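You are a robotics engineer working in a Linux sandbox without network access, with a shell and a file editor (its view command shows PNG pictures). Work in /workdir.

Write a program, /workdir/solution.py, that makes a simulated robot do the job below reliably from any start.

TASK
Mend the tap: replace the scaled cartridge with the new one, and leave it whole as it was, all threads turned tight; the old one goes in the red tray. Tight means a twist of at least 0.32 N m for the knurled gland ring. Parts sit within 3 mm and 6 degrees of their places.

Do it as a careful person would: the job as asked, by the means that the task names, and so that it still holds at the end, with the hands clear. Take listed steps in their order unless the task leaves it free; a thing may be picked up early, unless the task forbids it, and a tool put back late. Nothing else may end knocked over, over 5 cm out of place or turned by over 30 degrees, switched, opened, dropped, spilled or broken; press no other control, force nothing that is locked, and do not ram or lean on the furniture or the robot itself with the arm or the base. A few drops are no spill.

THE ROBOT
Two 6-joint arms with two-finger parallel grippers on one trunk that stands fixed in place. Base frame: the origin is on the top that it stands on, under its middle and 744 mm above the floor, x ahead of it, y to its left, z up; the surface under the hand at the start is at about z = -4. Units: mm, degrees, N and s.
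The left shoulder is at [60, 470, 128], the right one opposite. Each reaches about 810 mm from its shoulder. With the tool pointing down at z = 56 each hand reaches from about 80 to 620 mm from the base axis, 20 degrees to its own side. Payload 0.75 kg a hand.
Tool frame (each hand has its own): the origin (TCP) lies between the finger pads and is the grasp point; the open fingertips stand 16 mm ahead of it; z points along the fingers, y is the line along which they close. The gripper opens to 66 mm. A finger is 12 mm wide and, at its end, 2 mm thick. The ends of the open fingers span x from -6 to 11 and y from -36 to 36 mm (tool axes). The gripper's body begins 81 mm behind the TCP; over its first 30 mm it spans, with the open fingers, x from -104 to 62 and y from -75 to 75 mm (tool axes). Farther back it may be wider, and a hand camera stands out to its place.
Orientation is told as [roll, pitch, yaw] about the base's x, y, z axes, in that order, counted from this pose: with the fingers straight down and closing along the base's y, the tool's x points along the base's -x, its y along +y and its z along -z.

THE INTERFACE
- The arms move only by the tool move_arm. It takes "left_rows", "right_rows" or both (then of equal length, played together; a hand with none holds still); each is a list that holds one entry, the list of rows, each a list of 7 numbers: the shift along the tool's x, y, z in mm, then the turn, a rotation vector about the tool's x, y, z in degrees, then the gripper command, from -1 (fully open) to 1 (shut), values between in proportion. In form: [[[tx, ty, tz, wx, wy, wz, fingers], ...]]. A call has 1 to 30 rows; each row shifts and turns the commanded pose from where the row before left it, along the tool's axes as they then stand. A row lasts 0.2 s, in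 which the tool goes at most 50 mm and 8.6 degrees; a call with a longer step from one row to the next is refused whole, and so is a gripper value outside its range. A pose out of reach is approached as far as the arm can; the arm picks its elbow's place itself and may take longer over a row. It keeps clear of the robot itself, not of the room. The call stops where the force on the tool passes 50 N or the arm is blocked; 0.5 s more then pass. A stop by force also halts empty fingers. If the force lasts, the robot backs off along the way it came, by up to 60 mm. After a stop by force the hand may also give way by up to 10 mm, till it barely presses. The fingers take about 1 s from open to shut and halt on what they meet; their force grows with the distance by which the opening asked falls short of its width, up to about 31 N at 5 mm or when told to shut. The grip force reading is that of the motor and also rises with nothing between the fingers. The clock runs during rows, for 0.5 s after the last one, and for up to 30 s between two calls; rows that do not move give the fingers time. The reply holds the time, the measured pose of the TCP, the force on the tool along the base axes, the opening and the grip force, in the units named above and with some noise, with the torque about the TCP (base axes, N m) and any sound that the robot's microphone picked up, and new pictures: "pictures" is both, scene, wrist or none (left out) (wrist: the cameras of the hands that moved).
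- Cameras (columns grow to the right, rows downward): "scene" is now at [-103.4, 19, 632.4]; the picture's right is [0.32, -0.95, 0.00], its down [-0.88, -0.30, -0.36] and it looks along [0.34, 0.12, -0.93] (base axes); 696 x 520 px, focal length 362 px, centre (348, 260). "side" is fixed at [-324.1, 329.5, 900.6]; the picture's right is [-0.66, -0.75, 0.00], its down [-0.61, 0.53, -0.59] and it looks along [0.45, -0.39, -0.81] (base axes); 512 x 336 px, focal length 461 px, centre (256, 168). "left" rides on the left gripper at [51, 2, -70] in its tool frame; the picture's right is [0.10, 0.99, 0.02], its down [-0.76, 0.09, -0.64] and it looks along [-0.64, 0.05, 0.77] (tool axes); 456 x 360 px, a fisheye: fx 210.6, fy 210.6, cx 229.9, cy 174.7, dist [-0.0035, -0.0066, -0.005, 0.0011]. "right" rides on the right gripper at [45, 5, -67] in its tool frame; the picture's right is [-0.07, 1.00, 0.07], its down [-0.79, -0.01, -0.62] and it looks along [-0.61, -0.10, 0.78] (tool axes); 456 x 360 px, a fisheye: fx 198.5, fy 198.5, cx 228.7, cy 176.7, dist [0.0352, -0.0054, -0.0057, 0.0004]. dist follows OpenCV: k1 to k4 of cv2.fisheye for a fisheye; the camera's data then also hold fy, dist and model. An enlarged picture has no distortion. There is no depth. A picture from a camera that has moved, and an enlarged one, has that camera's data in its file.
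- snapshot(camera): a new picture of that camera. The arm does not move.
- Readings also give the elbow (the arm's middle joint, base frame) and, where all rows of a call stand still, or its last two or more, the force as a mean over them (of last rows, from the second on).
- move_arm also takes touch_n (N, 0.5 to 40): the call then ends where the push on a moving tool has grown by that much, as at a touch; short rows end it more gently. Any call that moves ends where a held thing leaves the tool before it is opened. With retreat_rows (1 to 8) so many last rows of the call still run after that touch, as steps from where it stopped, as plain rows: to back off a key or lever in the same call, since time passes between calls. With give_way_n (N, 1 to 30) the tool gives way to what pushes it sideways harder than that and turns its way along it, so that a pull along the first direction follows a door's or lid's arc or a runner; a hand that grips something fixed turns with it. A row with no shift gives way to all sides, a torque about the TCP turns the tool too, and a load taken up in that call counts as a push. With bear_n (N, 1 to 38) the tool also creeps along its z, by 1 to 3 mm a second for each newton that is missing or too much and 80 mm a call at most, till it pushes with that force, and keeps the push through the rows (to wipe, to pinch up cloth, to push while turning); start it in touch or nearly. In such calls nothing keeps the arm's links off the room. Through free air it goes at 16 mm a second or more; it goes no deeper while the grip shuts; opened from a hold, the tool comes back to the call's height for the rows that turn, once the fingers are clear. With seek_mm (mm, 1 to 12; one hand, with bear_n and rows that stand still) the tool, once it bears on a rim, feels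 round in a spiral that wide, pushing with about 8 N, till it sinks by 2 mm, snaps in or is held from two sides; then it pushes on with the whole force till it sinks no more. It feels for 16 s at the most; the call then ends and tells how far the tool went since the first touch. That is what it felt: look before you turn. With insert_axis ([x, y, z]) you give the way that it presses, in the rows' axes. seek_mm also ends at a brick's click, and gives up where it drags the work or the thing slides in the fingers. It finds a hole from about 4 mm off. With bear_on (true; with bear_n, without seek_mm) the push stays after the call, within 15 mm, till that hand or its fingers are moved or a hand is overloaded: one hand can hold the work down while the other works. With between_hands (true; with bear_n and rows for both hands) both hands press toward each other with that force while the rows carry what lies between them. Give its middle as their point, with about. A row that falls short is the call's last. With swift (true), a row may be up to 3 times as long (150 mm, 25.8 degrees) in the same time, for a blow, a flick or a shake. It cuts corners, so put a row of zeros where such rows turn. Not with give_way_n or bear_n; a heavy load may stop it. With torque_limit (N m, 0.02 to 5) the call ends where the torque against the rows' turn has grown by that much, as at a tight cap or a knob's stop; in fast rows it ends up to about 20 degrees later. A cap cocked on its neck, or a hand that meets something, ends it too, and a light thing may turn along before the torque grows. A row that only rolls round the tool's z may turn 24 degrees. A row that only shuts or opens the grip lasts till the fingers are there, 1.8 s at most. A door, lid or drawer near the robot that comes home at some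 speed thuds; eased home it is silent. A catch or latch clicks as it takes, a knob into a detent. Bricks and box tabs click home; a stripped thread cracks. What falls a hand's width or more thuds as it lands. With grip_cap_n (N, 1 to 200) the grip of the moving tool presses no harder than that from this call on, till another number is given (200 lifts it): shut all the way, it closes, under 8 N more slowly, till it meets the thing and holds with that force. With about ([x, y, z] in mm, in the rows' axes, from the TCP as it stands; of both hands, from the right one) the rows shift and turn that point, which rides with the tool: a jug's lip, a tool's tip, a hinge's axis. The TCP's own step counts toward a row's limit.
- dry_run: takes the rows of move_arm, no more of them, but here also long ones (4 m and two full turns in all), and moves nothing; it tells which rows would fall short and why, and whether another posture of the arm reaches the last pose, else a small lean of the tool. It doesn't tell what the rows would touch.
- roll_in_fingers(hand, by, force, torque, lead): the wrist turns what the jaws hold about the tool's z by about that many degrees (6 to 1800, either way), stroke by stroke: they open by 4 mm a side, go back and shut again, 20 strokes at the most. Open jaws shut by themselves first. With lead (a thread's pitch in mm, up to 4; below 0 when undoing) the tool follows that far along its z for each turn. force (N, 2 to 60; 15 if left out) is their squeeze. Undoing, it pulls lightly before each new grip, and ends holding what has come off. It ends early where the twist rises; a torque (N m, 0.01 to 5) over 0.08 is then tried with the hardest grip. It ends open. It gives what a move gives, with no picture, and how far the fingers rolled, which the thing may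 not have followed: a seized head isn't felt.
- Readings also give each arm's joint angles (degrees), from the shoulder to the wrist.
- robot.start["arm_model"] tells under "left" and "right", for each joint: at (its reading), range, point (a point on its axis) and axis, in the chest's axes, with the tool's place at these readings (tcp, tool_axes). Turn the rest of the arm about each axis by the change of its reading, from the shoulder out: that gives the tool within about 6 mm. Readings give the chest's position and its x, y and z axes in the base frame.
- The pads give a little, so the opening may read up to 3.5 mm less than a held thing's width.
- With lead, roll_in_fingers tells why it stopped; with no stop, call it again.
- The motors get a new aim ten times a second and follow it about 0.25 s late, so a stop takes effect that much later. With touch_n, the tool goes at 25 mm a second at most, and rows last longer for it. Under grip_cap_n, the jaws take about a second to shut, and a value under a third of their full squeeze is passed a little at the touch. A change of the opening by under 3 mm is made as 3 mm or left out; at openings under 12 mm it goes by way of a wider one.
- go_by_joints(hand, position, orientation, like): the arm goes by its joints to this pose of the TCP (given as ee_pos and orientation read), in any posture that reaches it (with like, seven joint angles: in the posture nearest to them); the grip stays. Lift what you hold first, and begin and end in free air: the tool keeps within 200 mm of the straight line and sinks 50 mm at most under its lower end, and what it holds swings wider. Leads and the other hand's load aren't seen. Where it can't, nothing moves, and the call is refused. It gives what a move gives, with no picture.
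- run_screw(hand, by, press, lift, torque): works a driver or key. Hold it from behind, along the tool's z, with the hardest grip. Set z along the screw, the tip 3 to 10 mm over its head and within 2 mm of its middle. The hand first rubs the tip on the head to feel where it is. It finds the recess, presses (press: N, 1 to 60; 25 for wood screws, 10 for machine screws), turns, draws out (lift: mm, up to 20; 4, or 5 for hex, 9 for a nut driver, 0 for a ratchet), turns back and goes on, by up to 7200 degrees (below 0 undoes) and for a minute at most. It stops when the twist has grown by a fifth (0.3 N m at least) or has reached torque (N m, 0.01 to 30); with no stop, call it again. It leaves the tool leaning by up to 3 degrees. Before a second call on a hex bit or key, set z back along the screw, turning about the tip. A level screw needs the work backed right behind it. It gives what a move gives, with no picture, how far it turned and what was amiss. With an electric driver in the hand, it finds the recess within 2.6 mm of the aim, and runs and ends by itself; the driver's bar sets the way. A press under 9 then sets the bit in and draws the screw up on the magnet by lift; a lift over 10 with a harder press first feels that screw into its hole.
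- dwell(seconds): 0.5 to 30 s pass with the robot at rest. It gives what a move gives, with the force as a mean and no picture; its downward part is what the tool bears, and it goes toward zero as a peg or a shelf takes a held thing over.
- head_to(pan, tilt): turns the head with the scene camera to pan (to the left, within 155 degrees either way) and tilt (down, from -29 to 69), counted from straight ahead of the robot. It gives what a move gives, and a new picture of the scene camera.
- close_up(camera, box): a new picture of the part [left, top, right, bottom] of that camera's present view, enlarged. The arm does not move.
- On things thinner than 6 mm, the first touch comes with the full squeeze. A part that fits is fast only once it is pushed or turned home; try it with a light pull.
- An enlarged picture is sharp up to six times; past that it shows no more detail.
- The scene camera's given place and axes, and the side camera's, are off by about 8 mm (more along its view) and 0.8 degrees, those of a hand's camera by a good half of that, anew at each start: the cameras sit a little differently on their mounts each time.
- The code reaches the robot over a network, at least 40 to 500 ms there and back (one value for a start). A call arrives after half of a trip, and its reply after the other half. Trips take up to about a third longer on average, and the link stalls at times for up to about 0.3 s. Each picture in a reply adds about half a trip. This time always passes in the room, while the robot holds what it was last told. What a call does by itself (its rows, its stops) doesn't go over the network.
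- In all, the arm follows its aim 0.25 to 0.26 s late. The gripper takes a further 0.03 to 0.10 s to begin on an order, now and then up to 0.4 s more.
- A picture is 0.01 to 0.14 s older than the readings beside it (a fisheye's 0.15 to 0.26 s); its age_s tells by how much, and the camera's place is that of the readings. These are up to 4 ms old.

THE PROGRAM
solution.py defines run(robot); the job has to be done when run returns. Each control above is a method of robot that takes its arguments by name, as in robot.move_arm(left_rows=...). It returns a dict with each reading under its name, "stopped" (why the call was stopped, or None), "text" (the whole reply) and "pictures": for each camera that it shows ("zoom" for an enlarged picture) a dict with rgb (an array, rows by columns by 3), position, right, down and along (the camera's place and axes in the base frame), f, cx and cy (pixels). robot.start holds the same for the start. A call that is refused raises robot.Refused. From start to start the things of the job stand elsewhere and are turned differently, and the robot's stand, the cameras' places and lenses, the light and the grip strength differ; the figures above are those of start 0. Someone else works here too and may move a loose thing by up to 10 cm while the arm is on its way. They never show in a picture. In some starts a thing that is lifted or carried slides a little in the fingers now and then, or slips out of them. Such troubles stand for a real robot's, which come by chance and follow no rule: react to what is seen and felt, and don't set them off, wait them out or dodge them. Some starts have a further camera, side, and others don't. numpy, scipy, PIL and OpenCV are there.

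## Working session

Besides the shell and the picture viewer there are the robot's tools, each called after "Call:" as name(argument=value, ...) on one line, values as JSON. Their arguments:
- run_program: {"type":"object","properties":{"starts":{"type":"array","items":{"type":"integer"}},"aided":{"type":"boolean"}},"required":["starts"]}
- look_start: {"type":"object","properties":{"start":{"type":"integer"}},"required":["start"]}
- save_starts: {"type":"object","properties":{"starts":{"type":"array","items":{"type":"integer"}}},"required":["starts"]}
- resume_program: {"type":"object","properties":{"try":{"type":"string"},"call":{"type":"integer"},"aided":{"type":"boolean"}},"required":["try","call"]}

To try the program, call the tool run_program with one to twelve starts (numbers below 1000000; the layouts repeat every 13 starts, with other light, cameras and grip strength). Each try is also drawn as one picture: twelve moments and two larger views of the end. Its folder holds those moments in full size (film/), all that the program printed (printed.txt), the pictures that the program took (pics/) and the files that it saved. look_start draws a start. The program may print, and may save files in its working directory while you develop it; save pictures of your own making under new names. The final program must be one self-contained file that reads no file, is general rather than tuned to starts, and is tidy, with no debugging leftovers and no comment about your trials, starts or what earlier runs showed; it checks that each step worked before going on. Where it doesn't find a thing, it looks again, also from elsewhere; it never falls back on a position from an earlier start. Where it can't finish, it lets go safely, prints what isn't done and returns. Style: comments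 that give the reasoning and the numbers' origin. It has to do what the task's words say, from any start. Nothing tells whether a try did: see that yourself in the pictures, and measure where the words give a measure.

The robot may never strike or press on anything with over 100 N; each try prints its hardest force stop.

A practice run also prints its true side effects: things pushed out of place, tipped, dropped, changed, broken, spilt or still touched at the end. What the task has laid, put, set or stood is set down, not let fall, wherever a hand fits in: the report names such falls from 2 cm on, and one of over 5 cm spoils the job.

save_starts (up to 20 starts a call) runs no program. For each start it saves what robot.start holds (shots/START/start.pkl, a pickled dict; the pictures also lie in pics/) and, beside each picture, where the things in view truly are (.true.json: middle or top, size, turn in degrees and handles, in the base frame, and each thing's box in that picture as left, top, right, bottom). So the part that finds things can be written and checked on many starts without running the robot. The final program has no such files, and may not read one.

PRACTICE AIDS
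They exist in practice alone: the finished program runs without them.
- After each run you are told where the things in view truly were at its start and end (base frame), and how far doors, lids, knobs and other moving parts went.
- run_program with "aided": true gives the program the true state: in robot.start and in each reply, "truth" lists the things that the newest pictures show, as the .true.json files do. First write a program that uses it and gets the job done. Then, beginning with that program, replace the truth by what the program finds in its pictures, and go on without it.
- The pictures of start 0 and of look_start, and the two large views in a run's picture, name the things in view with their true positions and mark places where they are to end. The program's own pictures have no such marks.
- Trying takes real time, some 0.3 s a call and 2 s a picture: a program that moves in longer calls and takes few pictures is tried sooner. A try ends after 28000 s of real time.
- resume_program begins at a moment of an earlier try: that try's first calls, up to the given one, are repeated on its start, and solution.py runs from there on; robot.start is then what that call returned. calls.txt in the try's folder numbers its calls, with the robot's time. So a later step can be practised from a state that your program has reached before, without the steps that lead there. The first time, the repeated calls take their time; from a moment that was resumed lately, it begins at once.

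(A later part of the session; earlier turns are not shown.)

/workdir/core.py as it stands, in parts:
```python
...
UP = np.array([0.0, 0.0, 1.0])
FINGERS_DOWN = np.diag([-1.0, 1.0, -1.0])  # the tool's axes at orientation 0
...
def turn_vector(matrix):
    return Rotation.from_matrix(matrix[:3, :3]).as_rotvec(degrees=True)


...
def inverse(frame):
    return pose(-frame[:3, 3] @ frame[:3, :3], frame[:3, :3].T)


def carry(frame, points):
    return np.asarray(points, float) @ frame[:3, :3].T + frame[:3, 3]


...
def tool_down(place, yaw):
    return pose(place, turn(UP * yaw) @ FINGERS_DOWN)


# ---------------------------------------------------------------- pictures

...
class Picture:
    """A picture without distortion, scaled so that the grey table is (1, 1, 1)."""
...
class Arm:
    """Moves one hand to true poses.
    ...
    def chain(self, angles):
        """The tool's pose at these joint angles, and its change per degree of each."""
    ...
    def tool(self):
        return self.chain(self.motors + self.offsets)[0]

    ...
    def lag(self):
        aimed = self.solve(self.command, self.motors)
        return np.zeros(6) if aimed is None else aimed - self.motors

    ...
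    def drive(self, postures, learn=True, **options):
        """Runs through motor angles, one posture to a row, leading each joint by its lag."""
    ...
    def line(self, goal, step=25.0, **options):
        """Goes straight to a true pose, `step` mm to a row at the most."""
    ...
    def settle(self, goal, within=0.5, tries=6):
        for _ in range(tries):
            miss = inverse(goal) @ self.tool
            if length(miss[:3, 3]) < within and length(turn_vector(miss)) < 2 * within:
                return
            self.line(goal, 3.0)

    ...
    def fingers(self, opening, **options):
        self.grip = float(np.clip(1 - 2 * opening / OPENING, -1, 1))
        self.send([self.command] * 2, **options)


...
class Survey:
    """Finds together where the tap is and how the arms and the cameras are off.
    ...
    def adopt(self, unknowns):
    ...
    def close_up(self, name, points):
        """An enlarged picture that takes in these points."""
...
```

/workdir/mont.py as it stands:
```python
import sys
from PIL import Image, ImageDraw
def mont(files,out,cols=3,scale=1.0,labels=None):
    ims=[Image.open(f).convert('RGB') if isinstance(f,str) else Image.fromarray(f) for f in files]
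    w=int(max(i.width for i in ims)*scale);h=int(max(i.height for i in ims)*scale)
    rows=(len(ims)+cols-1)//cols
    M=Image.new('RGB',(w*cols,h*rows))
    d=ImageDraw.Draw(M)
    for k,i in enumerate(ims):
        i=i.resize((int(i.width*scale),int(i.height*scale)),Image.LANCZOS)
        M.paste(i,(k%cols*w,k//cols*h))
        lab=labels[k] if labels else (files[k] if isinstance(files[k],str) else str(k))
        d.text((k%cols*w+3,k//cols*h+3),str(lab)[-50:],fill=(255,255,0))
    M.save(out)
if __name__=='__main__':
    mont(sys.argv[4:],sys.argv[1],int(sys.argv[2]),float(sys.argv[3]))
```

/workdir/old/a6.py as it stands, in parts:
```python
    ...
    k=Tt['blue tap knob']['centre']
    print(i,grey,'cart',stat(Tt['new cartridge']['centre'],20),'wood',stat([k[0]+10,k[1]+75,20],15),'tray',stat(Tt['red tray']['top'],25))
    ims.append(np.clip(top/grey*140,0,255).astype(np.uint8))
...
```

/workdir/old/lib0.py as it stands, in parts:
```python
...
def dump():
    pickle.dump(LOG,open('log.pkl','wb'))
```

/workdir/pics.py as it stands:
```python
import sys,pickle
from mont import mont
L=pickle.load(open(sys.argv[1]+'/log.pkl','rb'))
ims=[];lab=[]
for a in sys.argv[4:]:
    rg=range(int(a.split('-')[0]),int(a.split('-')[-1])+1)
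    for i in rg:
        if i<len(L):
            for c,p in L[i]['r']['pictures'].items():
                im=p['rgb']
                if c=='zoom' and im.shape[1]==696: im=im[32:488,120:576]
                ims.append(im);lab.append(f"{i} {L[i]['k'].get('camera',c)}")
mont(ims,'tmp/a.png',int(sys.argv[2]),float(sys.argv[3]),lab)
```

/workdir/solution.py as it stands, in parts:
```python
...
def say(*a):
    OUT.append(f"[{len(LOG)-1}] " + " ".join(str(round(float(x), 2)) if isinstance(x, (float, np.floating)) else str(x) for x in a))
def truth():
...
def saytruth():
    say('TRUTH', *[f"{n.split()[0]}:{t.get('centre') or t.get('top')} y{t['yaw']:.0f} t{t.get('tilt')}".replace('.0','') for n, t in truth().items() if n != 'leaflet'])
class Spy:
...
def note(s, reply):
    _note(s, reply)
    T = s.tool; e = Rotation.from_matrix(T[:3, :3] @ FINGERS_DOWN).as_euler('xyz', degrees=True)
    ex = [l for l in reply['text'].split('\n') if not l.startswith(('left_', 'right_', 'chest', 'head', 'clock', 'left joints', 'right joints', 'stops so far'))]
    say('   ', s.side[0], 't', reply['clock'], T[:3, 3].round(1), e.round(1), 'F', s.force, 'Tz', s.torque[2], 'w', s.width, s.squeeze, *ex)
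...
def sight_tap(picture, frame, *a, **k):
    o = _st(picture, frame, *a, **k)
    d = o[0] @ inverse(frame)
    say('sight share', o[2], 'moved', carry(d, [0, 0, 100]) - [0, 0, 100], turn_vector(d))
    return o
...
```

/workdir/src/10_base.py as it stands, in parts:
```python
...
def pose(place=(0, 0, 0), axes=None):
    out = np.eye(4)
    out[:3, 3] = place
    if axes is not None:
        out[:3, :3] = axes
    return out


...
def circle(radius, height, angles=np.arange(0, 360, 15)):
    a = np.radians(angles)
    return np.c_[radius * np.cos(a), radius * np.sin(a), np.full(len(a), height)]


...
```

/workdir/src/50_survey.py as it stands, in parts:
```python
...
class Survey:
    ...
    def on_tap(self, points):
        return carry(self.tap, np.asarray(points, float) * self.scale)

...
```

```bash
cd /workdir && cat > dev.py <<'E'


# ---- DEV ONLY
import pickle, time, traceback, io, zlib, base64
LOG = []
OUT = []
SV = []
JOB = []
BASE = globals().get('BASE', 0)
np.set_printoptions(precision=2, suppress=True, linewidth=200)
def say(*a):
    OUT.append(f"[{len(LOG)-1}] " + " ".join(str(round(float(x), 2)) if isinstance(x, (float, np.floating)) else str(x) for x in a))
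def truth():
    for e in LOG[::-1]:
        if e['r'].get('truth'):
            return {t['name']: t for t in e['r']['truth'][::-1]}
    return {}
def saytruth():
    if truth(): say('TRUTH', *[f"{n.split()[0]}:{t.get('centre') or t.get('top')} y{t['yaw']:.0f} t{t.get('tilt')}".replace('.0','') for n, t in truth().items() if n not in ('leaflet','red tray')])
class P(pickle.Pickler):
    def persistent_id(s, o):
        if isinstance(o, Spy): return 'robot'
        if isinstance(o, np.ndarray) and o.size > 50000: return ('a', o.shape)
        if isinstance(o, type) and globals().get(o.__name__) is o and o.__module__ == Spy.__module__: return ('c', o.__name__)
def freeze():
    b = io.BytesIO(); P(b).dump(JOB[0] if JOB else SV[0]); return zlib.compress(b.getvalue())
def thaw(robot):
    class U(pickle.Unpickler):
        def persistent_load(s, p):
            return robot if p == 'robot' else np.zeros(p[1], np.uint8) if p[0] == 'a' else globals()[p[1]]
    o = U(io.BytesIO(zlib.decompress(base64.b64decode(STATE)))).load()
    if isinstance(o, Survey): SV.append(o)
    else: JOB.append(o); SV.append(o.survey)
    return o
def mark(name=''):
    if SV: LOG[-1]['state'] = freeze()
    if name: say('=====', name); LOG[-1]['step'] = name
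class Spy:
    def __init__(s, robot):
        s._r = robot; s.start = robot.start; s.Refused = robot.Refused
        LOG.extend([dict(n='none', k={}, r={'pictures': {}})] * BASE)
        LOG.append(dict(n='start', k={}, r=robot.start))
    def __getattr__(s, n):
        def f(**k):
            try: r = getattr(s._r, n)(**k)
            except s.Refused as e:
                say('REFUSED', n, e); raise
            LOG.append(dict(n=n, k=k, r=r))
            return r
        return f
_note = Arm.note
def note(s, reply):
    _note(s, reply)
    T = s.tool; e = Rotation.from_matrix(T[:3, :3] @ FINGERS_DOWN).as_euler('xyz', degrees=True)
    ex = [l for l in reply['text'].split('\n') if not l.startswith(('left_', 'right_', 'chest', 'head', 'clock', 'left joints', 'right joints', 'stops so far'))]
    say('   ', s.side[0], 't', reply['clock'], T[:3, 3].round(1), e.round(1), 'F', s.force, 'Tz', s.torque[2], 'w', s.width, s.squeeze, *ex)
Arm.note = note
_send = Arm.send
def send(s, *a, **k):
    o = _send(s, *a, **k)
    if not JOB: mark()
    return o
Arm.send = send
_pinit = Picture.__init__
def pinit(s, data, frame):
    _pinit(s, data, frame); s.index = len(LOG) - 1
    if LOG:
        LOG[-1]['frame'] = frame
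        if SV: LOG[-1].update(tap=SV[0].tap, scale=SV[0].scale, tools={k: a.tool for k, a in SV[0].arms.items()}, widths={k: a.width for k, a in SV[0].arms.items()}, told={k: a.told_mount for k, a in SV[0].arms.items()})
Picture.__init__ = pinit
_sinit = Survey.__init__
def sinit(s, *a):
    _sinit(s, *a); SV.append(s)
Survey.__init__ = sinit
_st = sight_tap
def sight_tap(picture, frame, *a, **k):
    o = _st(picture, frame, *a, **k)
    d = o[0] @ inverse(frame)
    say('sight share', o[2], 'moved', carry(d, [0, 0, 100]) - [0, 0, 100], turn_vector(d))
    return o
_run = run
def run(robot):
    t0 = time.process_time()
    try: _run(Spy(robot))
    except Exception:
        say(traceback.format_exc()); print(traceback.format_exc()[-400:])
    finally:
        if SV: say('survey', SV[0].tap[:3, 3], SV[0].scale * 100, *np.split(SV[0].unknowns, [5, 11, 17, 23, 29])[1:])
        say('cpu', time.process_time() - t0)
        open('out.txt', 'w').write('\n'.join(OUT) + '\n'); pickle.dump(LOG, open('log.pkl', 'wb'))
E
cat > build.sh <<'E'
#!/bin/bash
# build.sh -> final solution;  build.sh dev [x.py [RUN CALL]] -> with logging (an experiment's run, a resumed state)
cd /workdir
: > tmp/state.py
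if [ -n "$3" ]; then python3 -c "
import pickle,base64
L=pickle.load(open('$3/log.pkl','rb'));print('BASE=$4');print('STATE=',base64.b64encode(L[$4]['state']));print('STEP=',repr(L[$4].get('step')))" > tmp/state.py; fi
if [ -z "$1" ]; then cat src/*.py > solution.py; else cat src/*.py $2 tmp/state.py dev.py > solution.py; fi
python3 -c "import ast;ast.parse(open('solution.py').read())"; cat src/*.py > core.py
E
cat > xh.py <<'E'


def helpers(sv,h):
    a=sv.arms[h]
    def go(p,yaw,step=25,fine=None,**o):
        G=tool_down(p,yaw);say('GO',np.array(p),yaw);a.line(G,step,**o)
        if fine:a.settle(G,fine,3)
    def hand(): sv.close_up(h,carry(a.tool,[[x,y,z] for x in(-25,25) for y in(-38,38) for z in(0,50)]));saytruth()
    def scene(): sv.close_up('scene',carry(a.tool,[[x,y,z] for x in(-45,45) for y in(-45,45) for z in(0,50)]));saytruth()
    return a,go,hand,scene
E
python3 - <<'E'
import pickle,numpy as np
L=pickle.load(open('runs/006_start1/log.pkl','rb'))
s=dict(L[0]['r']);s.pop('truth')
def strip(p): return {k:(v.tolist() if isinstance(v,np.ndarray) else v) for k,v in p.items() if k!='rgb'}
s['pictures']={c:strip(p) for c,p in s['pictures'].items()}
open('x2.py','w').write(open('xh.py').read()+f'''
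S0={s!r}
HEAD={strip(L[3]['r']['pictures']['scene'])!r}
def run(robot):
    now=robot.start
    for p in S0['pictures'].values(): p['rgb']=np.zeros((360,456,3),np.uint8)
    HEAD['rgb']=np.zeros((520,696,3),np.uint8)
    robot.start=S0
    arms={{s:Arm(robot,s) for s in('left','right')}};sv=Survey(robot,arms);sv.head=HEAD
    sv.first_guess=np.array({L[88]['tap'].tolist()})
    u=np.zeros(35);u[4]=-.11;u[5:11]=[3.11,3.09,6.86,0.43,0.41,0.39];u[23:]=[-1.63,9.55,2.06,0.06,0.22,0.2,0.31,-0.01,0.12,-1.65,-1.08,0.48]
    sv.adopt(u)
    for a in arms.values(): a.note(now)
    arms['left'].command=tool_down([260,440,370],0)
    a,go,hand,scene=helpers(sv,'right')
    a.grip=1.0
    a.lags=np.array([[-.15,-2.0,-.5,-.1,-.45,-.2],[.15,-.2,.45,.1,.1,.2]])
    a.command=a.chain(a.motors+[0,-.3,.2,0,-.2,0])[0]
    for k in range(3):
        p=a.tool[:3,3]
        for dz in (1,2,3,4):
            go(p+UP*dz,20,learn=False)
            if a.force[2]<-22:break
        hand()
        if a.force[2]>-16:break
        go(p,20,learn=False)
        a.drive([a.motors-[0,0,0,0,0,j*20] for j in range(1,10)],learn=False)
        a.fingers(58)
        a.drive([a.motors+[0,0,0,0,0,j*20] for j in range(1,10)],learn=False)
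        a.fingers(0)
''')
E
./build.sh dev x2.py
```

```text
(no output)
```

Call:
resume_program(try="006_start1", call=163, aided=true)

```text
start 1: the program ran to its end; ended at 267 s after 30 calls; force stops 0; side effects: cw gland is still touched; cw gland was turned back after it was tightened; picture: runs/007_start1/film.png
truly, at the start (base frame, mm): new cartridge middle [67.0, -342.0, 23.0], turned -125.0 degrees; knurled gland ring middle [107.0, -121.0, 89.0], turned -99.0 degrees; blue tap knob middle [107.0, -121.0, 121.0], turned -99.0 degrees; red tray top [142.0, 188.0, -4.0], turned -80.0 degrees; leaflet middle [336.0, -167.0, 132.0], turned -92.0 degrees
truly, at the end (base frame, mm): new cartridge middle [67.0, -342.0, 23.0], turned -125.0 degrees; knurled gland ring middle [107.0, -121.0, 95.0], turned -163.0 degrees; blue tap knob middle [14.0, -218.0, 4.0], turned -60.0 degrees; scaled cartridge middle [107.0, -121.0, 92.0], turned -99.0 degrees; red tray top [142.0, 188.0, -4.0], turned -80.0 degrees; leaflet middle [336.0, -167.0, 132.0], turned -92.0 degrees; red tray middle [142.0, 188.0, 7.0], turned -80.0 degrees
```

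```bash
cd /workdir && cut -c1-220 runs/007_start1/out.txt; tail -3 runs/007_start1/calls.txt
```

```text
[0]     l t 0.0 [300.3 469.9 325.3] [0.1 0.5 0.1] F [-0.8  0.5 -0.1] Tz -0.02 w 66.0 0.1
[0]     r t 0.0 [ 274.5 -316.7  361.7] [-0.4  0.3 -0.1] F [-0.9 -0.3  0. ] Tz 0.04 w 66.0 0.1
[0]     l t 225.8 [264.8 440.4 363.1] [0.3 1.5 0.1] F [ 1.4  1.3 -6.1] Tz 0.03 w 66.0 0.1
[0]     r t 225.8 [ 112.4 -123.1  108.9] [ 0. -0. 20.] F [-1.  -1.8  4.4] Tz -0.01 w 45.0 32.1
[0] GO [ 112.38 -123.1   109.88] 20
[1]     r t 226.8 [ 112.4 -123.1  109. ] [ 0.  -0.1 19.9] F [  0.3  -3.2 -15.1] Tz -0.01 w 45.0 32.4
[1] GO [ 112.38 -123.1   110.88] 20
[2]     r t 227.8 [ 112.4 -123.1  109. ] [ 0.  -0.1 19.9] F [  0.6  -3.4 -16. ] Tz -0.04 w 45.0 33.0
[2] GO [ 112.38 -123.1   111.88] 20
[3]     r t 228.8 [ 112.4 -123.2  109. ] [ 0.  -0.1 19.9] F [  0.7  -4.2 -19. ] Tz -0.04 w 45.0 33.0
[3] GO [ 112.38 -123.1   112.88] 20
[4]     r t 229.8 [ 112.4 -123.2  109. ] [ 0.  -0.1 19.9] F [  0.5  -0.7 -18.8] Tz -0.01 w 45.0 32.8
[5] TRUTH scaled:[107, -121, 92] y-99 t0 blue:[14, -218, 4] y-60 t0 knurled:[107, -121, 93] y16 t0 new:[67, -342, 23] y-125 t0
[5] GO [ 112.38 -123.1   108.88] 20
[6]     r t 230.9 [ 112.4 -123.2  108.9] [ 0.  -0.1 20. ] F [ 0.  -6.4 -6. ] Tz 0.06 w 45.0 32.8
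[7]     r t 233.5 [ 111.8 -123.3  109.6] [  -0.    -0.2 -160.3] F [-1.2 -5.4  3.1] Tz -0.1 w 45.0 32.9
[8]     r t 235.5 [ 111.8 -123.4  109.6] [  -0.    -0.2 -160.3] F [-0.4 -0.4 -0.7] Tz 0.01 w 58.0 0.1
[9]     r t 238.1 [ 112.6 -123.9  109.8] [-0.2  0.2 19.6] F [-1.6 -3.2  1.6] Tz 0.01 w 58.0 0.0
[10]     r t 240.0 [ 112.2 -123.3  109.6] [ 0.   0.1 19.6] F [-1.  -6.6 -0.1] Tz -0.03 w 45.2 32.8
[10] GO [ 112.19 -123.31  110.57] 20
[11]     r t 241.0 [ 112.2 -123.3  109.7] [ 0.  -0.  19.6] F [ 3.2  6.4 -6.3] Tz -0.08 w 45.2 33.2
[11] GO [ 112.19 -123.31  111.57] 20
[12]     r t 242.0 [ 112.2 -123.3  109.7] [-0.1 -0.  19.6] F [  1.2  -0.8 -13.7] Tz -0.07 w 45.2 32.3
[12] GO [ 112.19 -123.31  112.57] 20
[13]     r t 243.0 [ 112.2 -123.3  109.7] [-0.1 -0.  19.7] F [  0.5  -0.7 -16.5] Tz -0.08 w 45.2 33.5
[13] GO [ 112.19 -123.31  113.57] 20
[14]     r t 244.0 [ 112.2 -123.3  109.7] [-0.1 -0.  19.7] F [  0.5  -0.7 -21.4] Tz -0.06 w 45.2 32.3
[15] TRUTH scaled:[107, -121, 92] y-99 t0 blue:[14, -218, 4] y-60 t0 knurled:[107, -121, 93] y-164 t0 new:[67, -342, 23] y-125 t0
[15] GO [ 112.19 -123.31  109.57] 20
[16]     r t 245.1 [ 112.2 -123.4  109.7] [ 0.1 -0.2 19.9] F [ 2.8 21.9 -0.7] Tz -0.06 w 45.2 33.1
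[17]     r t 247.7 [ 112.2 -123.4  110.3] [  -0.3    0.1 -160.7] F [ 2.4 13.8 -1.8] Tz -0.07 w 45.2 32.6
[18]     r t 249.3 [ 112.2 -123.4  110.3] [  -0.3    0.1 -160.7] F [-0.5 -0.6 -0.8] Tz 0.0 w 58.2 0.1
[19]     r t 251.9 [ 111.8 -124.   111.2] [ 0.3 -0.2 19.6] F [ 1.6 12.4 -0.4] Tz 0.04 w 58.2 0.0
[20]     r t 253.6 [ 110.9 -123.9  111.1] [ 0.4 -0.  19.3] F [ 1.1  5.6 -0.2] Tz -0.02 w 45.0 32.1
[20] GO [ 110.89 -123.9   112.08] 20
[21]     r t 254.6 [ 110.8 -124.   111.1] [ 0.1 -0.2 19.8] F [ -1.  -11.5  -0.8] Tz -0.01 w 45.0 32.8
[21] GO [ 110.89 -123.9   113.08] 20
[22]     r t 255.6 [ 110.7 -123.9  111.2] [ 0.  -0.2 20. ] F [-0.6 -7.7 -2.5] Tz 0.03 w 45.0 33.2
[22] GO [ 110.89 -123.9   114.08] 20
[23]     r t 256.6 [ 110.7 -124.   111.4] [ 0.1  0.1 20.2] F [ -2.4  -2.2 -15. ] Tz 0.06 w 45.0 32.6
[23] GO [ 110.89 -123.9   115.08] 20
[24]     r t 257.6 [ 110.6 -124.1  111.6] [ 0.1  0.2 20.2] F [ -2.5  -2.8 -16.5] Tz 0.06 w 45.0 32.8
[25] TRUTH scaled:[107, -121, 92] y-99 t0 blue:[14, -218, 4] y-60 t0 knurled:[107, -121, 94] y16 t0 new:[67, -342, 23] y-125 t0
[25] GO [ 110.89 -123.9   111.08] 20
[26]     r t 258.7 [ 110.5 -124.   111.6] [ 0.   0.1 19.9] F [ -1.5 -12.6  -1.4] Tz 0.0 w 45.0 32.6
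[27]     r t 261.3 [ 113.8 -122.6  112.3] [  -0.     0.5 -160.5] F [ -0.8 -14.5   0.6] Tz -0.06 w 45.0 32.5
[28]     r t 262.9 [ 113.8 -122.5  112.3] [  -0.1    0.5 -160.5] F [-0.5 -0.7 -0.7] Tz 0.01 w 58.0 0.0
[29]     r t 265.5 [ 111.9 -121.3  112.9] [ 0.4 -0.3 19.8] F [-1.4 -8.3 -2.1] Tz 0.05 w 58.0 0.1
[30]     r t 266.9 [ 113.  -123.   112.7] [-0.1 -0.2 19.6] F [-1.3 -9.9  0. ] Tz 0.03 w 45.2 32.6
[30] survey [ 112.45 -123.79   -1.6 ] 99.89 [3.11 3.09 6.86 0.43 0.41 0.39] [0. 0. 0. 0. 0. 0.] [0. 0. 0. 0. 0. 0.] [-1.63  9.55  2.06  0.06  0.22  0.2 ] [ 0.31 -0.01  0.12 -1.65 -1.08  0.48]
[30] cpu 0.23
191 262.9 s move_arm
192 265.5 s move_arm
193 266.9 s move_arm
```

```bash
cd /workdir && sed -i "s/print('BASE=\$4')/print('BASE=\${5:-\$4}')/" build.sh && (cat xh.py; cat <<'E'
def run(robot):
    sv=thaw(robot);a,go,hand,scene=helpers(sv,'right')
    for k in range(4):
        p=a.tool[:3,3]
        free=True
        for dz in (2,4,5,6):
            go(p+UP*dz,20,learn=False)
            if a.force[2]<-22:free=False;break
        hand()
        if a.tool[2,3]-p[2]>3:break
        go(p,20,learn=False)
        a.drive([a.motors-[0,0,0,0,0,j*20] for j in range(1,10)],learn=False)
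        a.fingers(58)
        a.drive([a.motors+[0,0,0,0,0,j*20] for j in range(1,10)],learn=False)
        a.fingers(0)
E
) > x2.py && ./build.sh dev x2.py runs/007_start1 30 193
```

```text
(no output)
```

Call:
resume_program(try="007_start1", call=193, aided=true)

```text
start 1: the program ran to its end; ended at 300 s after 23 calls; force stops 0; side effects: cw cartridge old is still touched; picture: runs/008_start1/film.png
truly, at the start (base frame, mm): new cartridge middle [67.0, -342.0, 23.0], turned -125.0 degrees; knurled gland ring middle [107.0, -121.0, 89.0], turned -99.0 degrees; blue tap knob middle [107.0, -121.0, 121.0], turned -99.0 degrees; red tray top [142.0, 188.0, -4.0], turned -80.0 degrees; leaflet middle [336.0, -167.0, 132.0], turned -92.0 degrees
truly, at the end (base frame, mm): new cartridge middle [67.0, -342.0, 23.0], turned -125.0 degrees; knurled gland ring middle [107.0, -121.0, 96.0], turned -139.0 degrees; blue tap knob middle [14.0, -218.0, 4.0], turned -60.0 degrees; scaled cartridge middle [107.0, -122.0, 93.0], turned -99.0 degrees; red tray top [142.0, 188.0, -4.0], turned -80.0 degrees; leaflet middle [336.0, -167.0, 132.0], turned -92.0 degrees; red tray middle [142.0, 188.0, 7.0], turned -80.0 degrees
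```

```bash
cd /workdir && cut -c1-200 runs/008_start1/out.txt
```

```text
[193] GO [ 113.   -122.98  114.7 ] 20
[194]     r t 267.9 [ 112.9 -123.   112.7] [ 0.  -0.1 19.9] F [ -1.6  -1.  -15.8] Tz -0.06 w 45.2 32.4
[194] GO [ 113.   -122.98  116.7 ] 20
[195]     r t 268.9 [ 112.9 -123.   112.7] [ 0.  -0.1 19.9] F [ -1.7  -3.9 -22.8] Tz -0.08 w 45.2 33.3
[196] TRUTH scaled:[107, -121, 92] y-99 t0 blue:[14, -218, 4] y-60 t0 knurled:[107, -121, 95] y-163 t0 new:[67, -342, 23] y-125 t0
[196] GO [ 113.   -122.98  112.7 ] 20
[197]     r t 270.1 [ 112.8 -123.   112.7] [ 0.  -0.1 20. ] F [-2.5 -8.9 -2.4] Tz -0.07 w 45.2 33.4
[198]     r t 272.6 [ 111.3 -123.5  113.5] [   0.2   -0.3 -160.4] F [-3.4 -9.6  2.3] Tz -0.03 w 45.2 33.0
[199]     r t 274.7 [ 111.3 -123.5  113.5] [   0.2   -0.4 -160.4] F [ 0.3  0.4 -0.5] Tz 0.01 w 58.2 0.1
[200]     r t 277.3 [ 113.2 -123.8  113.5] [-0.2  0.2 19.5] F [-1.8 -9.8 -2.4] Tz 0.01 w 58.2 0.0
[201]     r t 279.0 [ 112.7 -122.9  113.5] [ 0.   0.1 19.4] F [-0.3 -5.1 -0.7] Tz -0.02 w 45.2 32.6
[201] GO [ 112.72 -122.91  115.47] 20
[202]     r t 280.0 [ 112.7 -123.   113.5] [ 0.   0.1 19.9] F [  0.5  -0.7 -14.7] Tz -0.12 w 45.2 32.6
[202] GO [ 112.72 -122.91  117.47] 20
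[203]     r t 281.0 [ 112.7 -123.   113.6] [-0.1 -0.  20. ] F [ -0.2  -2.4 -21.6] Tz -0.12 w 45.2 32.7
[203] GO [ 112.72 -122.91  118.47] 20
[204]     r t 281.9 [ 112.7 -123.1  113.6] [-0.1 -0.  20. ] F [  1.6   1.9 -22. ] Tz -0.07 w 45.2 32.9
[204] GO [ 112.72 -122.91  119.47] 20
[205]     r t 282.9 [ 112.7 -123.1  113.6] [-0.1 -0.  20. ] F [  0.2   2.1 -22.2] Tz -0.09 w 45.2 32.9
[206] TRUTH scaled:[107, -121, 92] y-99 t0 blue:[14, -218, 4] y-60 t0 knurled:[107, -121, 96] y18 t0 new:[67, -342, 23] y-125 t0
[206] GO [ 112.72 -122.91  113.47] 20
[207]     r t 284.1 [ 112.6 -123.   113.8] [-0.1 -0.  20. ] F [  0.   -4.1 -17.1] Tz 0.06 w 45.2 33.3
[208]     r t 286.8 [ 111.7 -123.1  115.2] [  -0.1   -0.1 -160.4] F [ 1.   2.5 -4.5] Tz -0.07 w 45.2 32.7
[209]     r t 288.0 [ 111.6 -121.3  117.9] [  -0.7    0.2 -159.8] F [ 0.   0.5 -5.3] Tz 0.01 w 58.2 0.1
[210]     r t 290.6 [ 112.9 -119.6  119.6] [ 1.1 -0.6 20.4] F [-0.4  0.3 -7. ] Tz 0.05 w 58.2 0.1
[211]     r t 296.4 [ 123.  -125.3  121.4] [-0.2 -1.3 20.1] F [ 7.9 -4.8  3.8] Tz 0.17 w 29.8 32.9
[211] GO [ 122.98 -125.29  123.41] 20
[212]     r t 297.4 [ 123.2 -125.9  121.5] [ 0. -0. 20.] F [ -3.2 -11.2  -9. ] Tz 0.0 w 29.8 33.2
[212] GO [ 122.98 -125.29  125.41] 20
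[213]     r t 298.4 [ 120.1 -122.9  124.2] [ 0.6  0.1 19.8] F [-1.2  7.4 -9.7] Tz -0.12 w 17.5 32.9
[213] GO [ 122.98 -125.29  126.41] 20
[214]     r t 299.3 [ 120.1 -123.   124.3] [ 0.6  0.1 19.8] F [ -2.9   4.  -13.9] Tz -0.08 w 17.5 33.0
[214] GO [ 122.98 -125.29  127.41] 20
[215]     r t 300.3 [ 120.2 -123.2  128.4] [ 0.6  0.1 19.9] F [ -3.3   3.8 -12.5] Tz -0.07 w 6.8 33.1
[216] TRUTH scaled:[107, -122, 93] y-99 t4 blue:[14, -218, 4] y-60 t0 knurled:[107, -121, 96] y-139 t3 new:[67, -342, 23] y-125 t0
[216] survey [ 112.45 -123.79   -1.6 ] 99.89 [3.11 3.09 6.86 0.43 0.41 0.39] [0. 0. 0. 0. 0. 0.] [0. 0. 0. 0. 0. 0.] [-1.63  9.55  2.06  0.06  0.22  0.2 ] [ 0.31 -0.01  0.12 -1.65 -1.08  0.48]
[216] cpu 0.18
```

```bash
cd /workdir && (cat xh.py; cat <<'E'
def run(robot):
    sv=thaw(robot);a,go,hand,scene=helpers(sv,'right');h='right'
    def top(): sv.close_up(h,sv.on_tap(np.vstack([circle(30,70),circle(25,135)])))
    go(sv.on_tap([0,0,135]),200,3,learn=False);hand()
    go(sv.on_tap([0,0,170]),200,5);hand()
    go([115,-250,170],110);go([115,-250,30],110,15);hand()
    go([115,-250,19],110,2);hand()
    a.fingers(66)
    go([115,-250,60],110,10);hand()
    sv.close_up(h,carry(pose([115,-250,0]),np.vstack([circle(40,0),circle(30,20)])))
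    go([115,-250,100],110,10)
    sv.close_up(h,carry(pose([115,-250,0]),np.vstack([circle(120,0),circle(30,20)])))
    sv.close_up('scene',sv.on_tap(np.vstack([circle(30,50),circle(25,135)])))
    go([115,-250,150],110)
    go(sv.on_tap([-60,0,150]),80);top()
    go(sv.on_tap([0,0,170]),80);top()
    go(sv.on_tap([0,0,170]),20,fine=.7);top()
    sv.close_up('scene',carry(pose([115,-250,0]),np.vstack([circle(40,0),circle(30,20)])))
    sv.close_up('scene',carry(pose([115,-250,0]),np.vstack([circle(140,0),circle(30,20)])))
    go(sv.on_tap([0,0,121]),20,4);hand()
    a.fingers(0);hand()
    p=a.tool[:3,3]
    for dz in(2,4,6,8,12,16,20,25,30,35,40):
        go(p+UP*dz,20,2,learn=False)
    hand()
    go(p+UP*60,20);hand();top();scene()
    go(p+[0,-40,60],20);hand();top();scene()
    go(p+[0,-100,60],80);hand();top();scene()
    sv.close_up('scene',sv.on_tap(np.vstack([circle(30,50),circle(25,115)])))
E
) > x2.py && ./build.sh dev x2.py runs/008_start1 208
```

```text
(no output)
```

Call:
resume_program(try="008_start1", call=208, aided=true)

```text
start 1: the program ran to its end; ended at 349 s after 57 calls; force stops 0; side effects: cw cartridge old is still touched; picture: runs/009_start1/film.png
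truly, at the start (base frame, mm): new cartridge middle [67.0, -342.0, 23.0], turned -125.0 degrees; knurled gland ring middle [107.0, -121.0, 89.0], turned -99.0 degrees; blue tap knob middle [107.0, -121.0, 121.0], turned -99.0 degrees; red tray top [142.0, 188.0, -4.0], turned -80.0 degrees; leaflet middle [336.0, -167.0, 132.0], turned -92.0 degrees
truly, at the end (base frame, mm): new cartridge middle [67.0, -342.0, 23.0], turned -125.0 degrees; knurled gland ring middle [111.0, -248.0, 0.0], turned 108.0 degrees; blue tap knob middle [14.0, -218.0, 4.0], turned -60.0 degrees; scaled cartridge middle [106.0, -219.0, 155.0], turned -40.0 degrees; red tray top [142.0, 188.0, -4.0], turned -80.0 degrees; leaflet middle [336.0, -167.0, 132.0], turned -92.0 degrees; red tray middle [142.0, 188.0, 7.0], turned -80.0 degrees
```

```bash
cd /workdir && grep -v GO runs/009_start1/out.txt | cut -c1-170 | uniq -f1; python3 pics.py runs/009_start1 5 0.7 209-300
```

```text
[209]     r t 289.0 [ 112.5 -126.1  130.1] [   0.5   -0.3 -160.2] F [ -1.7  -0.5 -11.4] Tz -0.08 w 45.2 33.1
[210] TRUTH scaled:[107, -121, 92] y-99 t0 blue:[14, -218, 4] y-60 t0 knurled:[107, -124, 112] y-162 t1 new:[67, -342, 23] y-125 t0
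[211]     r t 291.5 [ 112.7 -126.7  164.5] [   0.3    0.1 -159.9] F [  1.   -0.8 -10.9] Tz -0.04 w 45.2 33.0
[212] TRUTH scaled:[107, -121, 92] y-99 t0 blue:[14, -218, 4] y-60 t0 knurled:[107, -124, 147] y-162 t1 new:[67, -342, 23] y-125 t0
[213]     r t 295.7 [ 113.3 -252.   171.7] [  0.    0.2 109.8] F [ 2.  12.5  1.4] Tz -0.03 w 45.2 32.9
[214]     r t 298.5 [ 117.3 -250.3   32. ] [  0.1  -0.2 109.8] F [0.6 2.5 5.9] Tz 0.07 w 45.2 32.4
[215] TRUTH scaled:[107, -121, 92] y-99 t0 blue:[14, -218, 4] y-60 t0 knurled:[113, -249, 14] y108 t0 new:[67, -342, 23] y-125 t0
[216]     r t 300.8 [ 115.4 -249.8   20. ] [ -0.4  -0.3 110.4] F [1.  2.2 7.2] Tz -0.06 w 45.2 32.9
[217] TRUTH scaled:[107, -121, 92] y-99 t0 blue:[14, -218, 4] y-60 t0 knurled:[111, -248, 2] y108 t0 new:[67, -342, 23] y-125 t0
[218]     r t 303.0 [ 115.3 -249.8   19.9] [ -0.4  -0.3 110.7] F [-3.1 -4.5 -0.5] Tz 0.01 w 66.0 0.0
[219]     r t 304.8 [ 115.8 -247.4   61.9] [ -0.6  -0.4 110.5] F [ -1.1  -0.4 -11.2] Tz -0.07 w 66.0 0.0
[220] TRUTH scaled:[107, -121, 92] y-99 t0 blue:[14, -218, 4] y-60 t0 knurled:[111, -248, 0] y108 t0 new:[67, -342, 23] y-125 t0
[222]     r t 306.6 [ 116.  -249.1   99. ] [  0.2   0.1 110.1] F [ -0.2   0.4 -10.5] Tz 0.08 w 66.0 0.1
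[225]     r t 308.3 [ 114.8 -250.2  149.6] [  0.1   0.1 109.5] F [  2.3   0.4 -10.3] Tz -0.03 w 66.0 0.0
[226]     r t 310.1 [ 105.3 -182.8  146.6] [-0.1  0.3 80. ] F [ -1.5 -12.1  -3.3] Tz 0.08 w 66.0 0.1
[228]     r t 311.7 [ 109.9 -123.3  166.4] [ 0.   0.3 79.7] F [ -0.8 -14.3  -4.9] Tz 0.02 w 66.0 0.1
[230]     r t 314.6 [ 110.2 -123.4  168.1] [-0.4  0.1 20.2] F [ 0.2  0.4 -5.1] Tz 0.01 w 66.0 0.0
[231]     r t 315.6 [ 111.9 -123.1  168.1] [-0.2  0.1 19.7] F [ 1.9 10.5  3.2] Tz 0.01 w 66.0 0.1
[232]     r t 316.6 [ 112.5 -122.7  168.2] [-0.1  0.2 19.6] F [ 1.6 13.8  2.4] Tz -0.01 w 66.0 0.0
[233]     r t 317.6 [ 112.2 -123.2  167.4] [-0.1  0.1 19.9] F [ 3.3 15.6  4.6] Tz -0.01 w 66.0 0.1
[237]     r t 321.4 [ 112.6 -125.2  120. ] [ 0.4 -0.1 20.4] F [0.1 3.7 7.2] Tz 0.07 w 66.0 0.0
[238] TRUTH scaled:[107, -121, 92] y-99 t0 blue:[14, -218, 4] y-60 t0 knurled:[111, -248, 0] y108 t0 new:[67, -342, 23] y-125 t0
[239]     r t 323.4 [ 111.6 -124.3  119. ] [ 0.6 -0.1 20.3] F [-0.3  2.4  7.4] Tz -0.04 w 17.8 33.2
[240] TRUTH scaled:[107, -122, 92] y-99 t1 blue:[14, -218, 4] y-60 t0 knurled:[111, -248, 0] y108 t0 new:[67, -342, 23] y-125 t0
[241]     r t 324.7 [ 111.7 -124.5  119.1] [ 0.3  0.1 20.3] F [ -1.8 -10.1  -9.4] Tz 0.01 w 17.8 33.2
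[242]     r t 325.9 [ 111.5 -124.7  119.8] [ 0.1  0.1 20.3] F [ -0.1  -2.8 -19.7] Tz 0.01 w 17.8 33.4
[243]     r t 327.3 [ 111.4 -124.8  121.4] [-0.   0.2 20.3] F [ -0.1  -1.9 -21.2] Tz 0.02 w 17.8 33.4
[244]     r t 328.7 [ 111.4 -124.9  122.2] [-0.1  0.2 20.3] F [ -0.2  -0.4 -20.9] Tz 0.0 w 17.8 32.9
[245]     r t 330.5 [ 110.8 -125.2  125.6] [-0.5  0.4 20.4] F [  0.9  -0.3 -20.9] Tz 0.02 w 17.8 32.8
[246]     r t 332.3 [ 110.9 -125.1  127.6] [-0.7  0.5 20.5] F [ -0.9   4.  -19.2] Tz 0.08 w 17.8 32.5
[247]     r t 334.3 [ 111.  -125.3  128.8] [-0.9  0.6 20.5] F [ -1.    6.6 -21.6] Tz -0.02 w 17.8 33.5
[248]     r t 336.7 [ 110.8 -125.3  133.8] [-1.2  0.9 20.3] F [ -1.4   1.2 -21.9] Tz 0.03 w 17.8 33.1
[249]     r t 339.1 [ 111.9 -125.   148.4] [-0.3  0.2 20.4] F [-1.6  0.6 -7.9] Tz 0.0 w 17.8 32.7
[250]     r t 340.5 [ 110.5 -123.8  154.2] [-0.3  0.1 20.2] F [ 1.2  0.8 -9.1] Tz 0.01 w 17.8 32.9
[251]     r t 341.9 [ 110.7 -124.6  158. ] [-0.3  0.1 20.3] F [ -0.5  -2.1 -10.3] Tz -0.04 w 17.8 33.6
[252] TRUTH scaled:[106, -121, 131] y-99 t4 blue:[14, -218, 4] y-60 t0 knurled:[111, -248, 0] y108 t0 new:[67, -342, 23] y-125 t0
[253]     r t 343.0 [ 110.5 -125.   177.8] [-0.3  0.1 20.3] F [ -0.5  -0.5 -11. ] Tz -0.01 w 17.8 32.8
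[254] TRUTH scaled:[106, -122, 150] y-99 t4 blue:[14, -218, 4] y-60 t0 knurled:[111, -248, 0] y108 t0 new:[67, -342, 23] y-125 t0
[257]     r t 344.6 [ 111.8 -163.1  179.3] [ 0.3 -0.1 19.7] F [ 2.7 15.   4.5] Tz 0.05 w 17.8 32.6
[258] TRUTH scaled:[107, -159, 152] y-100 t4 blue:[14, -218, 4] y-60 t0 knurled:[111, -248, 0] y108 t0 new:[67, -342, 23] y-125 t0
[261]     r t 348.0 [ 111.9 -223.4  181.8] [ 0.  -0.7 79.8] F [ 1.6 12.8  3.4] Tz -0.02 w 17.8 33.0
[262] TRUTH scaled:[106, -219, 155] y-40 t5 blue:[14, -218, 4] y-60 t0 knurled:[111, -248, 0] y108 t0 new:[67, -342, 23] y-125 t0
[265] survey [ 112.45 -123.79   -1.6 ] 99.89 [3.11 3.09 6.86 0.43 0.41 0.39] [0. 0. 0. 0. 0. 0.] [0. 0. 0. 0. 0. 0.] [-1.63  9.55  2.06  0.06  0.22  0.2 ] [ 0.31 -0.01  0
[265] cpu 0.78
```

View /workdir/tmp/a.png

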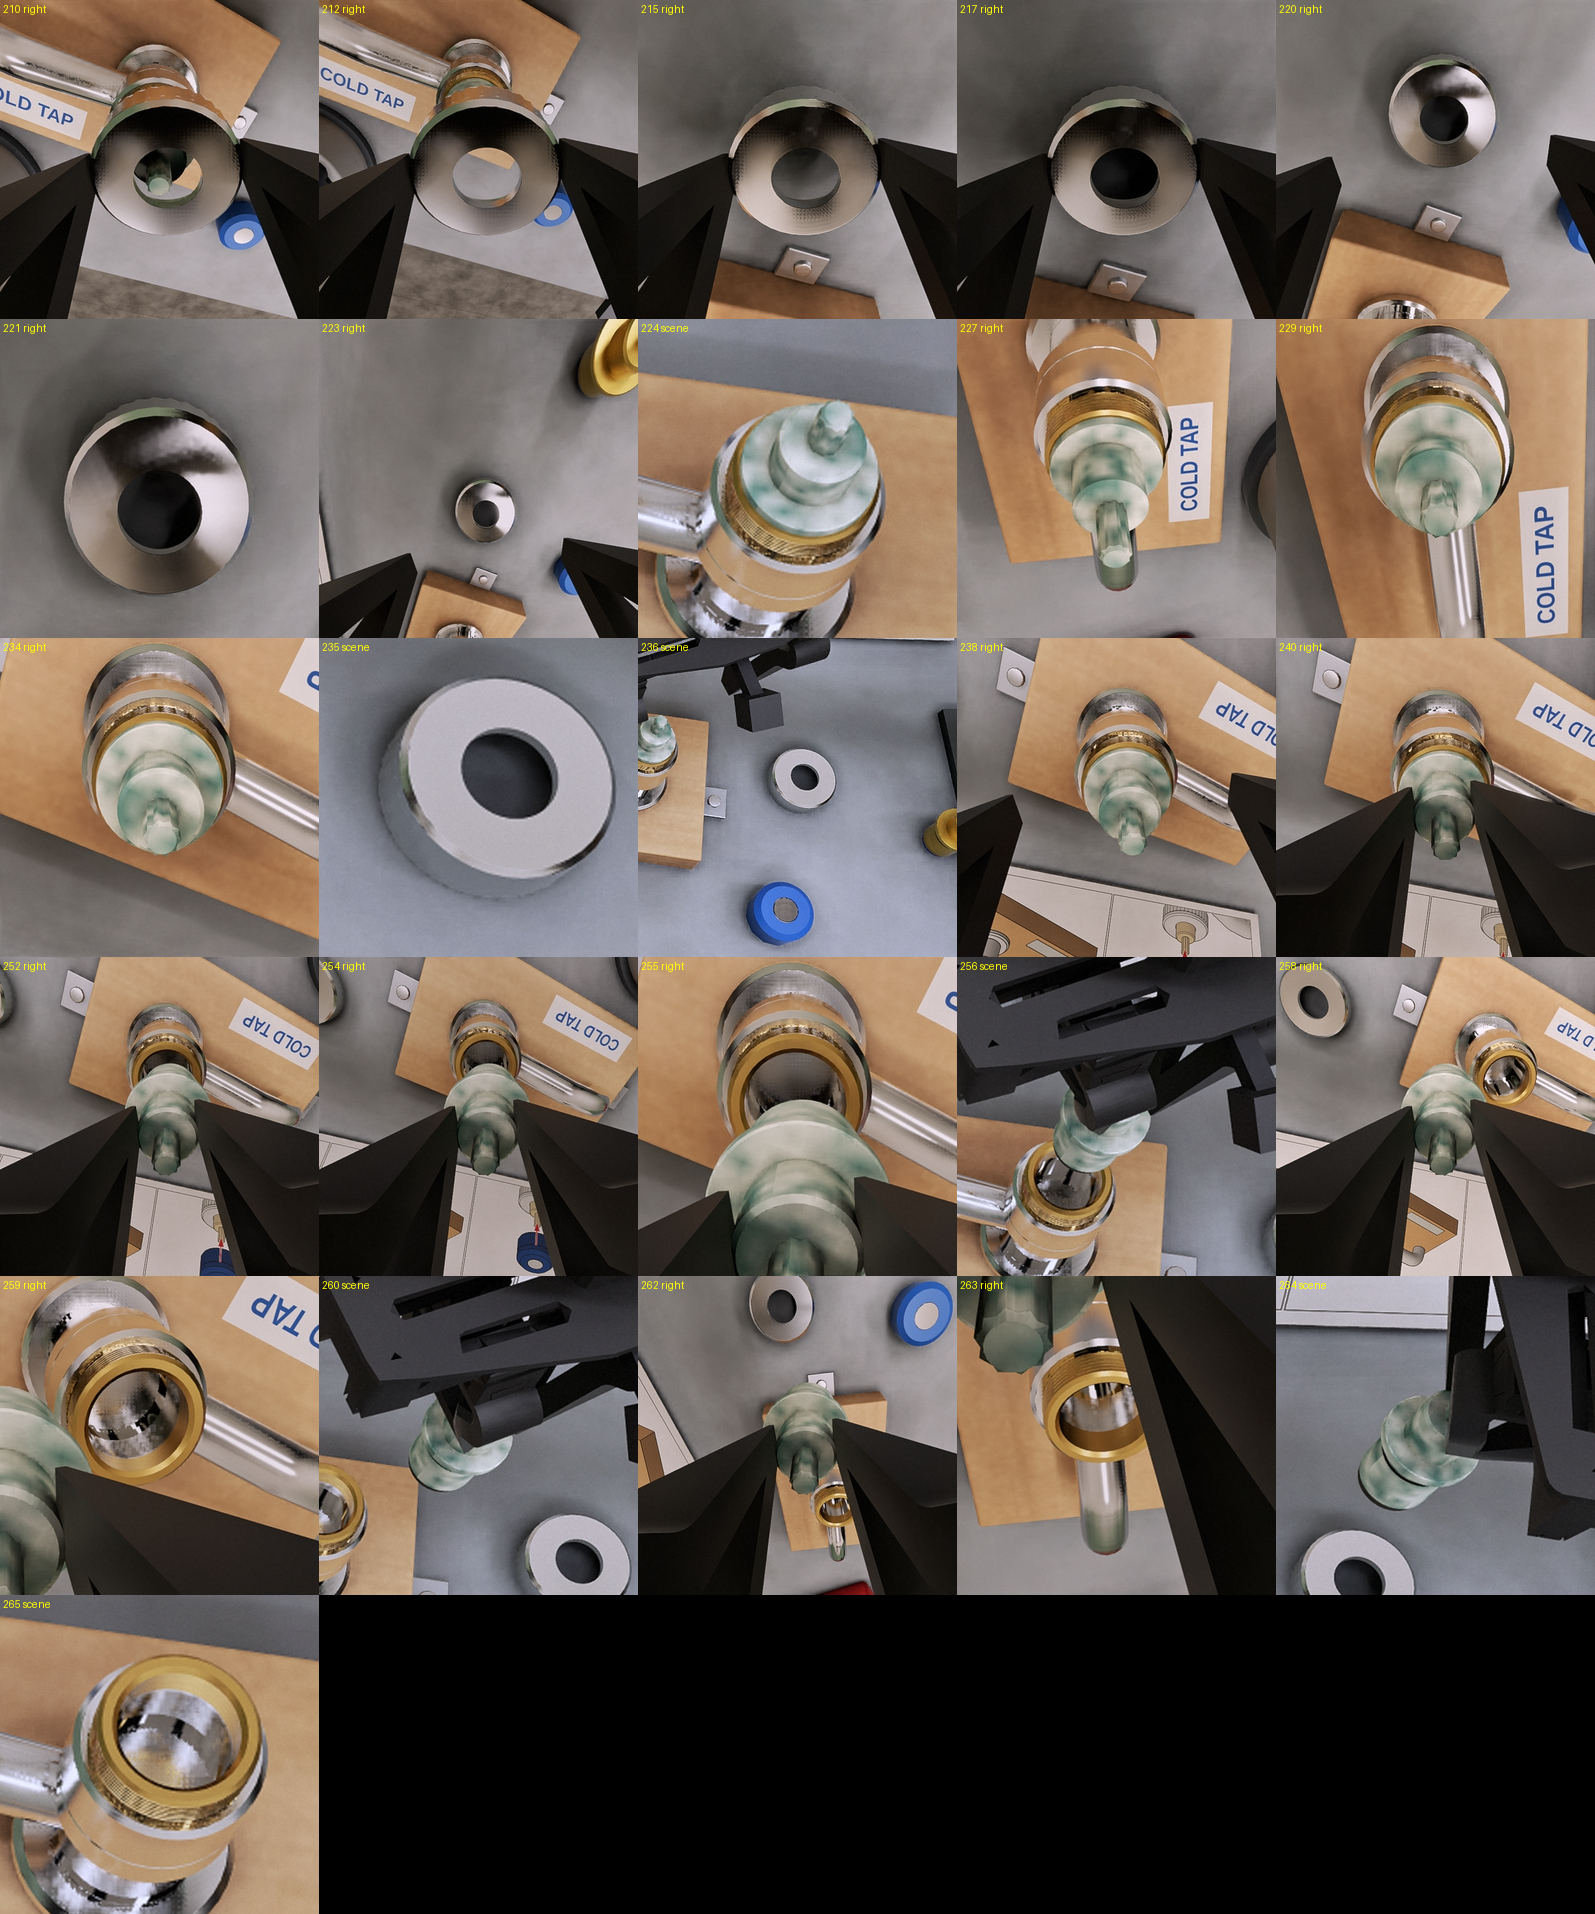

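```bash
cd /workdir && cat > st.py <<'E'
import pickle,io,zlib,numpy as np,core
from core import *
np.set_printoptions(precision=2,suppress=True,linewidth=200)
def thaw(b):
    class U(pickle.Unpickler):
        def persistent_load(s,p): return None if p=='robot' else np.zeros(p[1],np.uint8) if p[0]=='a' else getattr(core,p[1])
    return U(io.BytesIO(zlib.decompress(b))).load()
def log(run):
    import glob
    return pickle.load(open(sorted(glob.glob(f'/workdir/runs/{run}*/log.pkl'))[0] if '/' not in run else run+'/log.pkl','rb'))
E
python3 - <<'E'
from st import *
for run,rg in(('008',range(200,210)),('009',range(237,254))):
  L=log(run)
  for i in rg:
    if 'state' in L[i]:
        a=thaw(L[i]['state']).arms['right']
        J=a.chain(a.motors)[1]
        tau=-(J[:3].T@a.force*.0573+J[3:].T@a.torque)
        print(i,a.lag(),tau,(a.command-a.read)[:3,3],a.force)
E
```

```text
200 [-0.03 -0.3  -0.32  0.   -0.33  0.26] [-0.15 -0.68 -3.46 -0.   -1.69  0.02] [0.63 2.92 3.35] [-1.8 -9.8 -2.4]
201 [-0.13 -0.3  -0.32 -0.01 -0.11  0.07] [ 0.17 -0.11 -1.57  0.   -0.81 -0.01] [1.13 2.02 3.35] [-0.3 -5.1 -0.7]
202 [ 0.17 -2.01 -0.66 -0.17  0.4  -0.16] [ 0.33 -4.46 -3.58 -0.02  0.59 -0.1 ] [-0.16  2.35 15.46] [  0.5  -0.7 -14.7]
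203 [ 0.1  -2.16 -0.85 -0.02  0.71 -0.19] [ 0.17 -6.87 -6.01 -0.01  0.28 -0.1 ] [-0.19  2.27 17.36] [ -0.2  -2.4 -21.6]
204 [ 0.07 -2.21 -0.99  0.15  0.9  -0.21] [ 0.53 -7.   -4.77  0.24  1.13 -0.05] [-0.56  2.4  18.38] [  1.6   1.9 -22. ]
205 [ 0.04 -2.28 -1.11  0.15  1.09 -0.23] [ 0.06 -7.08 -4.84 -0.01  1.11 -0.07] [-0.4   2.33 19.38] [  0.2   2.1 -22.2]
207 [-0.01 -2.29 -1.04  0.15 -0.55 -0.27] [ 0.14 -6.28 -6.24  0.25 -1.02  0.05] [ 0.76  7.53 19.26] [  0.   -4.1 -17.1]
208 [-0.06 -2.05 -1.05  0.03 -0.59 -0.59] [ 0.3  -1.28 -0.18  0.01  0.79 -0.06] [ 1.47  7.56 17.86] [ 1.   2.5 -4.5]
209 [-0.11 -1.78 -0.84  0.01 -0.42 -0.05] [-0.03 -2.31 -1.79 -0.04 -0.36 -0.  ] [ 1.57  5.76 15.16] [ 0.   0.5 -5.3]
237 [ 0.25  0.01  0.08 -0.14 -0.42  0.34] [-0.22  2.1   2.71 -0.06  0.3   0.06] [-0.86  1.16 -0.46] [0.1 3.7 7.2]
239 [ 0.13 -0.08 -0.02 -0.25 -0.05  0.17] [-0.18  2.82  3.02 -0.26  0.69 -0.03] [0.04 0.26 0.54] [-0.3  2.4  7.4]
241 [ 0.27 -0.18 -0.94 -0.25  0.6   0.37] [-0.15 -2.7  -5.12 -0.03 -1.39  0.03] [-0.36  2.98  5.67] [ -1.8 -10.1  -9.4]
242 [ 0.18 -2.02 -1.02 -0.15  0.65  0.25] [ 0.09 -6.17 -5.65  0.08  0.17  0.03] [-0.2   3.02 17.25] [ -0.1  -2.8 -19.7]
243 [ 0.19 -2.1  -0.98 -0.18  0.56  0.26] [ 0.04 -6.7  -5.82  0.15  0.35  0.04] [-0.12  3.03 17.56] [ -0.1  -1.9 -21.2]
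244 [ 0.17 -2.21 -1.09 -0.13  0.69  0.21] [-0.05 -6.58 -5.28 -0.01  0.65  0.02] [-0.14  3.05 18.76] [ -0.2  -0.4 -20.9]
245 [ 0.1  -2.45 -0.92 -0.1   0.31  0.19] [ 0.3  -6.62 -5.24  0.21  0.69  0.04] [ 0.23  3.21 19.38] [  0.9  -0.3 -20.9]
246 [-0.15 -2.72 -0.98 -0.08  0.43  0.28] [-0.58 -6.1  -3.65 -0.13  1.41  0.09] [ 1.59  2.73 21.39] [ -0.9   4.  -19.2]
247 [-0.15 -2.98 -1.23 -0.07  0.71  0.27] [-0.63 -6.75 -3.37 -0.25  2.15  0.  ] [ 1.54  2.76 24.19] [ -1.    6.6 -21.6]
248 [-0.06 -3.23 -0.92 -0.27  0.19  0.29] [-0.56 -7.01 -5.23 -0.18  0.94  0.05] [ 1.69  2.55 24.11] [ -1.4   1.2 -21.9]
249 [ 0.03 -2.08 -0.4  -0.07 -0.35  0.31] [-0.58 -2.67 -2.09 -0.19  0.17 -0.  ] [ 0.4   2.05 14.62] [-1.6  0.6 -7.9]
250 [-0.07 -2.17 -0.13  0.02 -0.47 -0.14] [ 0.37 -2.83 -1.99  0.17  0.59  0.02] [ 0.54  0.91 13.83] [ 1.2  0.8 -9.1]
251 [-0.26 -2.08 -0.47  0.21 -0.22 -0.03] [-0.03 -3.11 -3.15 -0.09  0.01 -0.03] [ 1.08  1.42 15.05] [ -0.5  -2.1 -10.3]
253 [-0.29 -2.01 -0.6   0.24 -0.16 -0.05] [-0.14 -3.37 -2.94 -0.09  0.34  0.  ] [ 1.07  0.96 15.28] [ -0.5  -0.5 -11. ]
```

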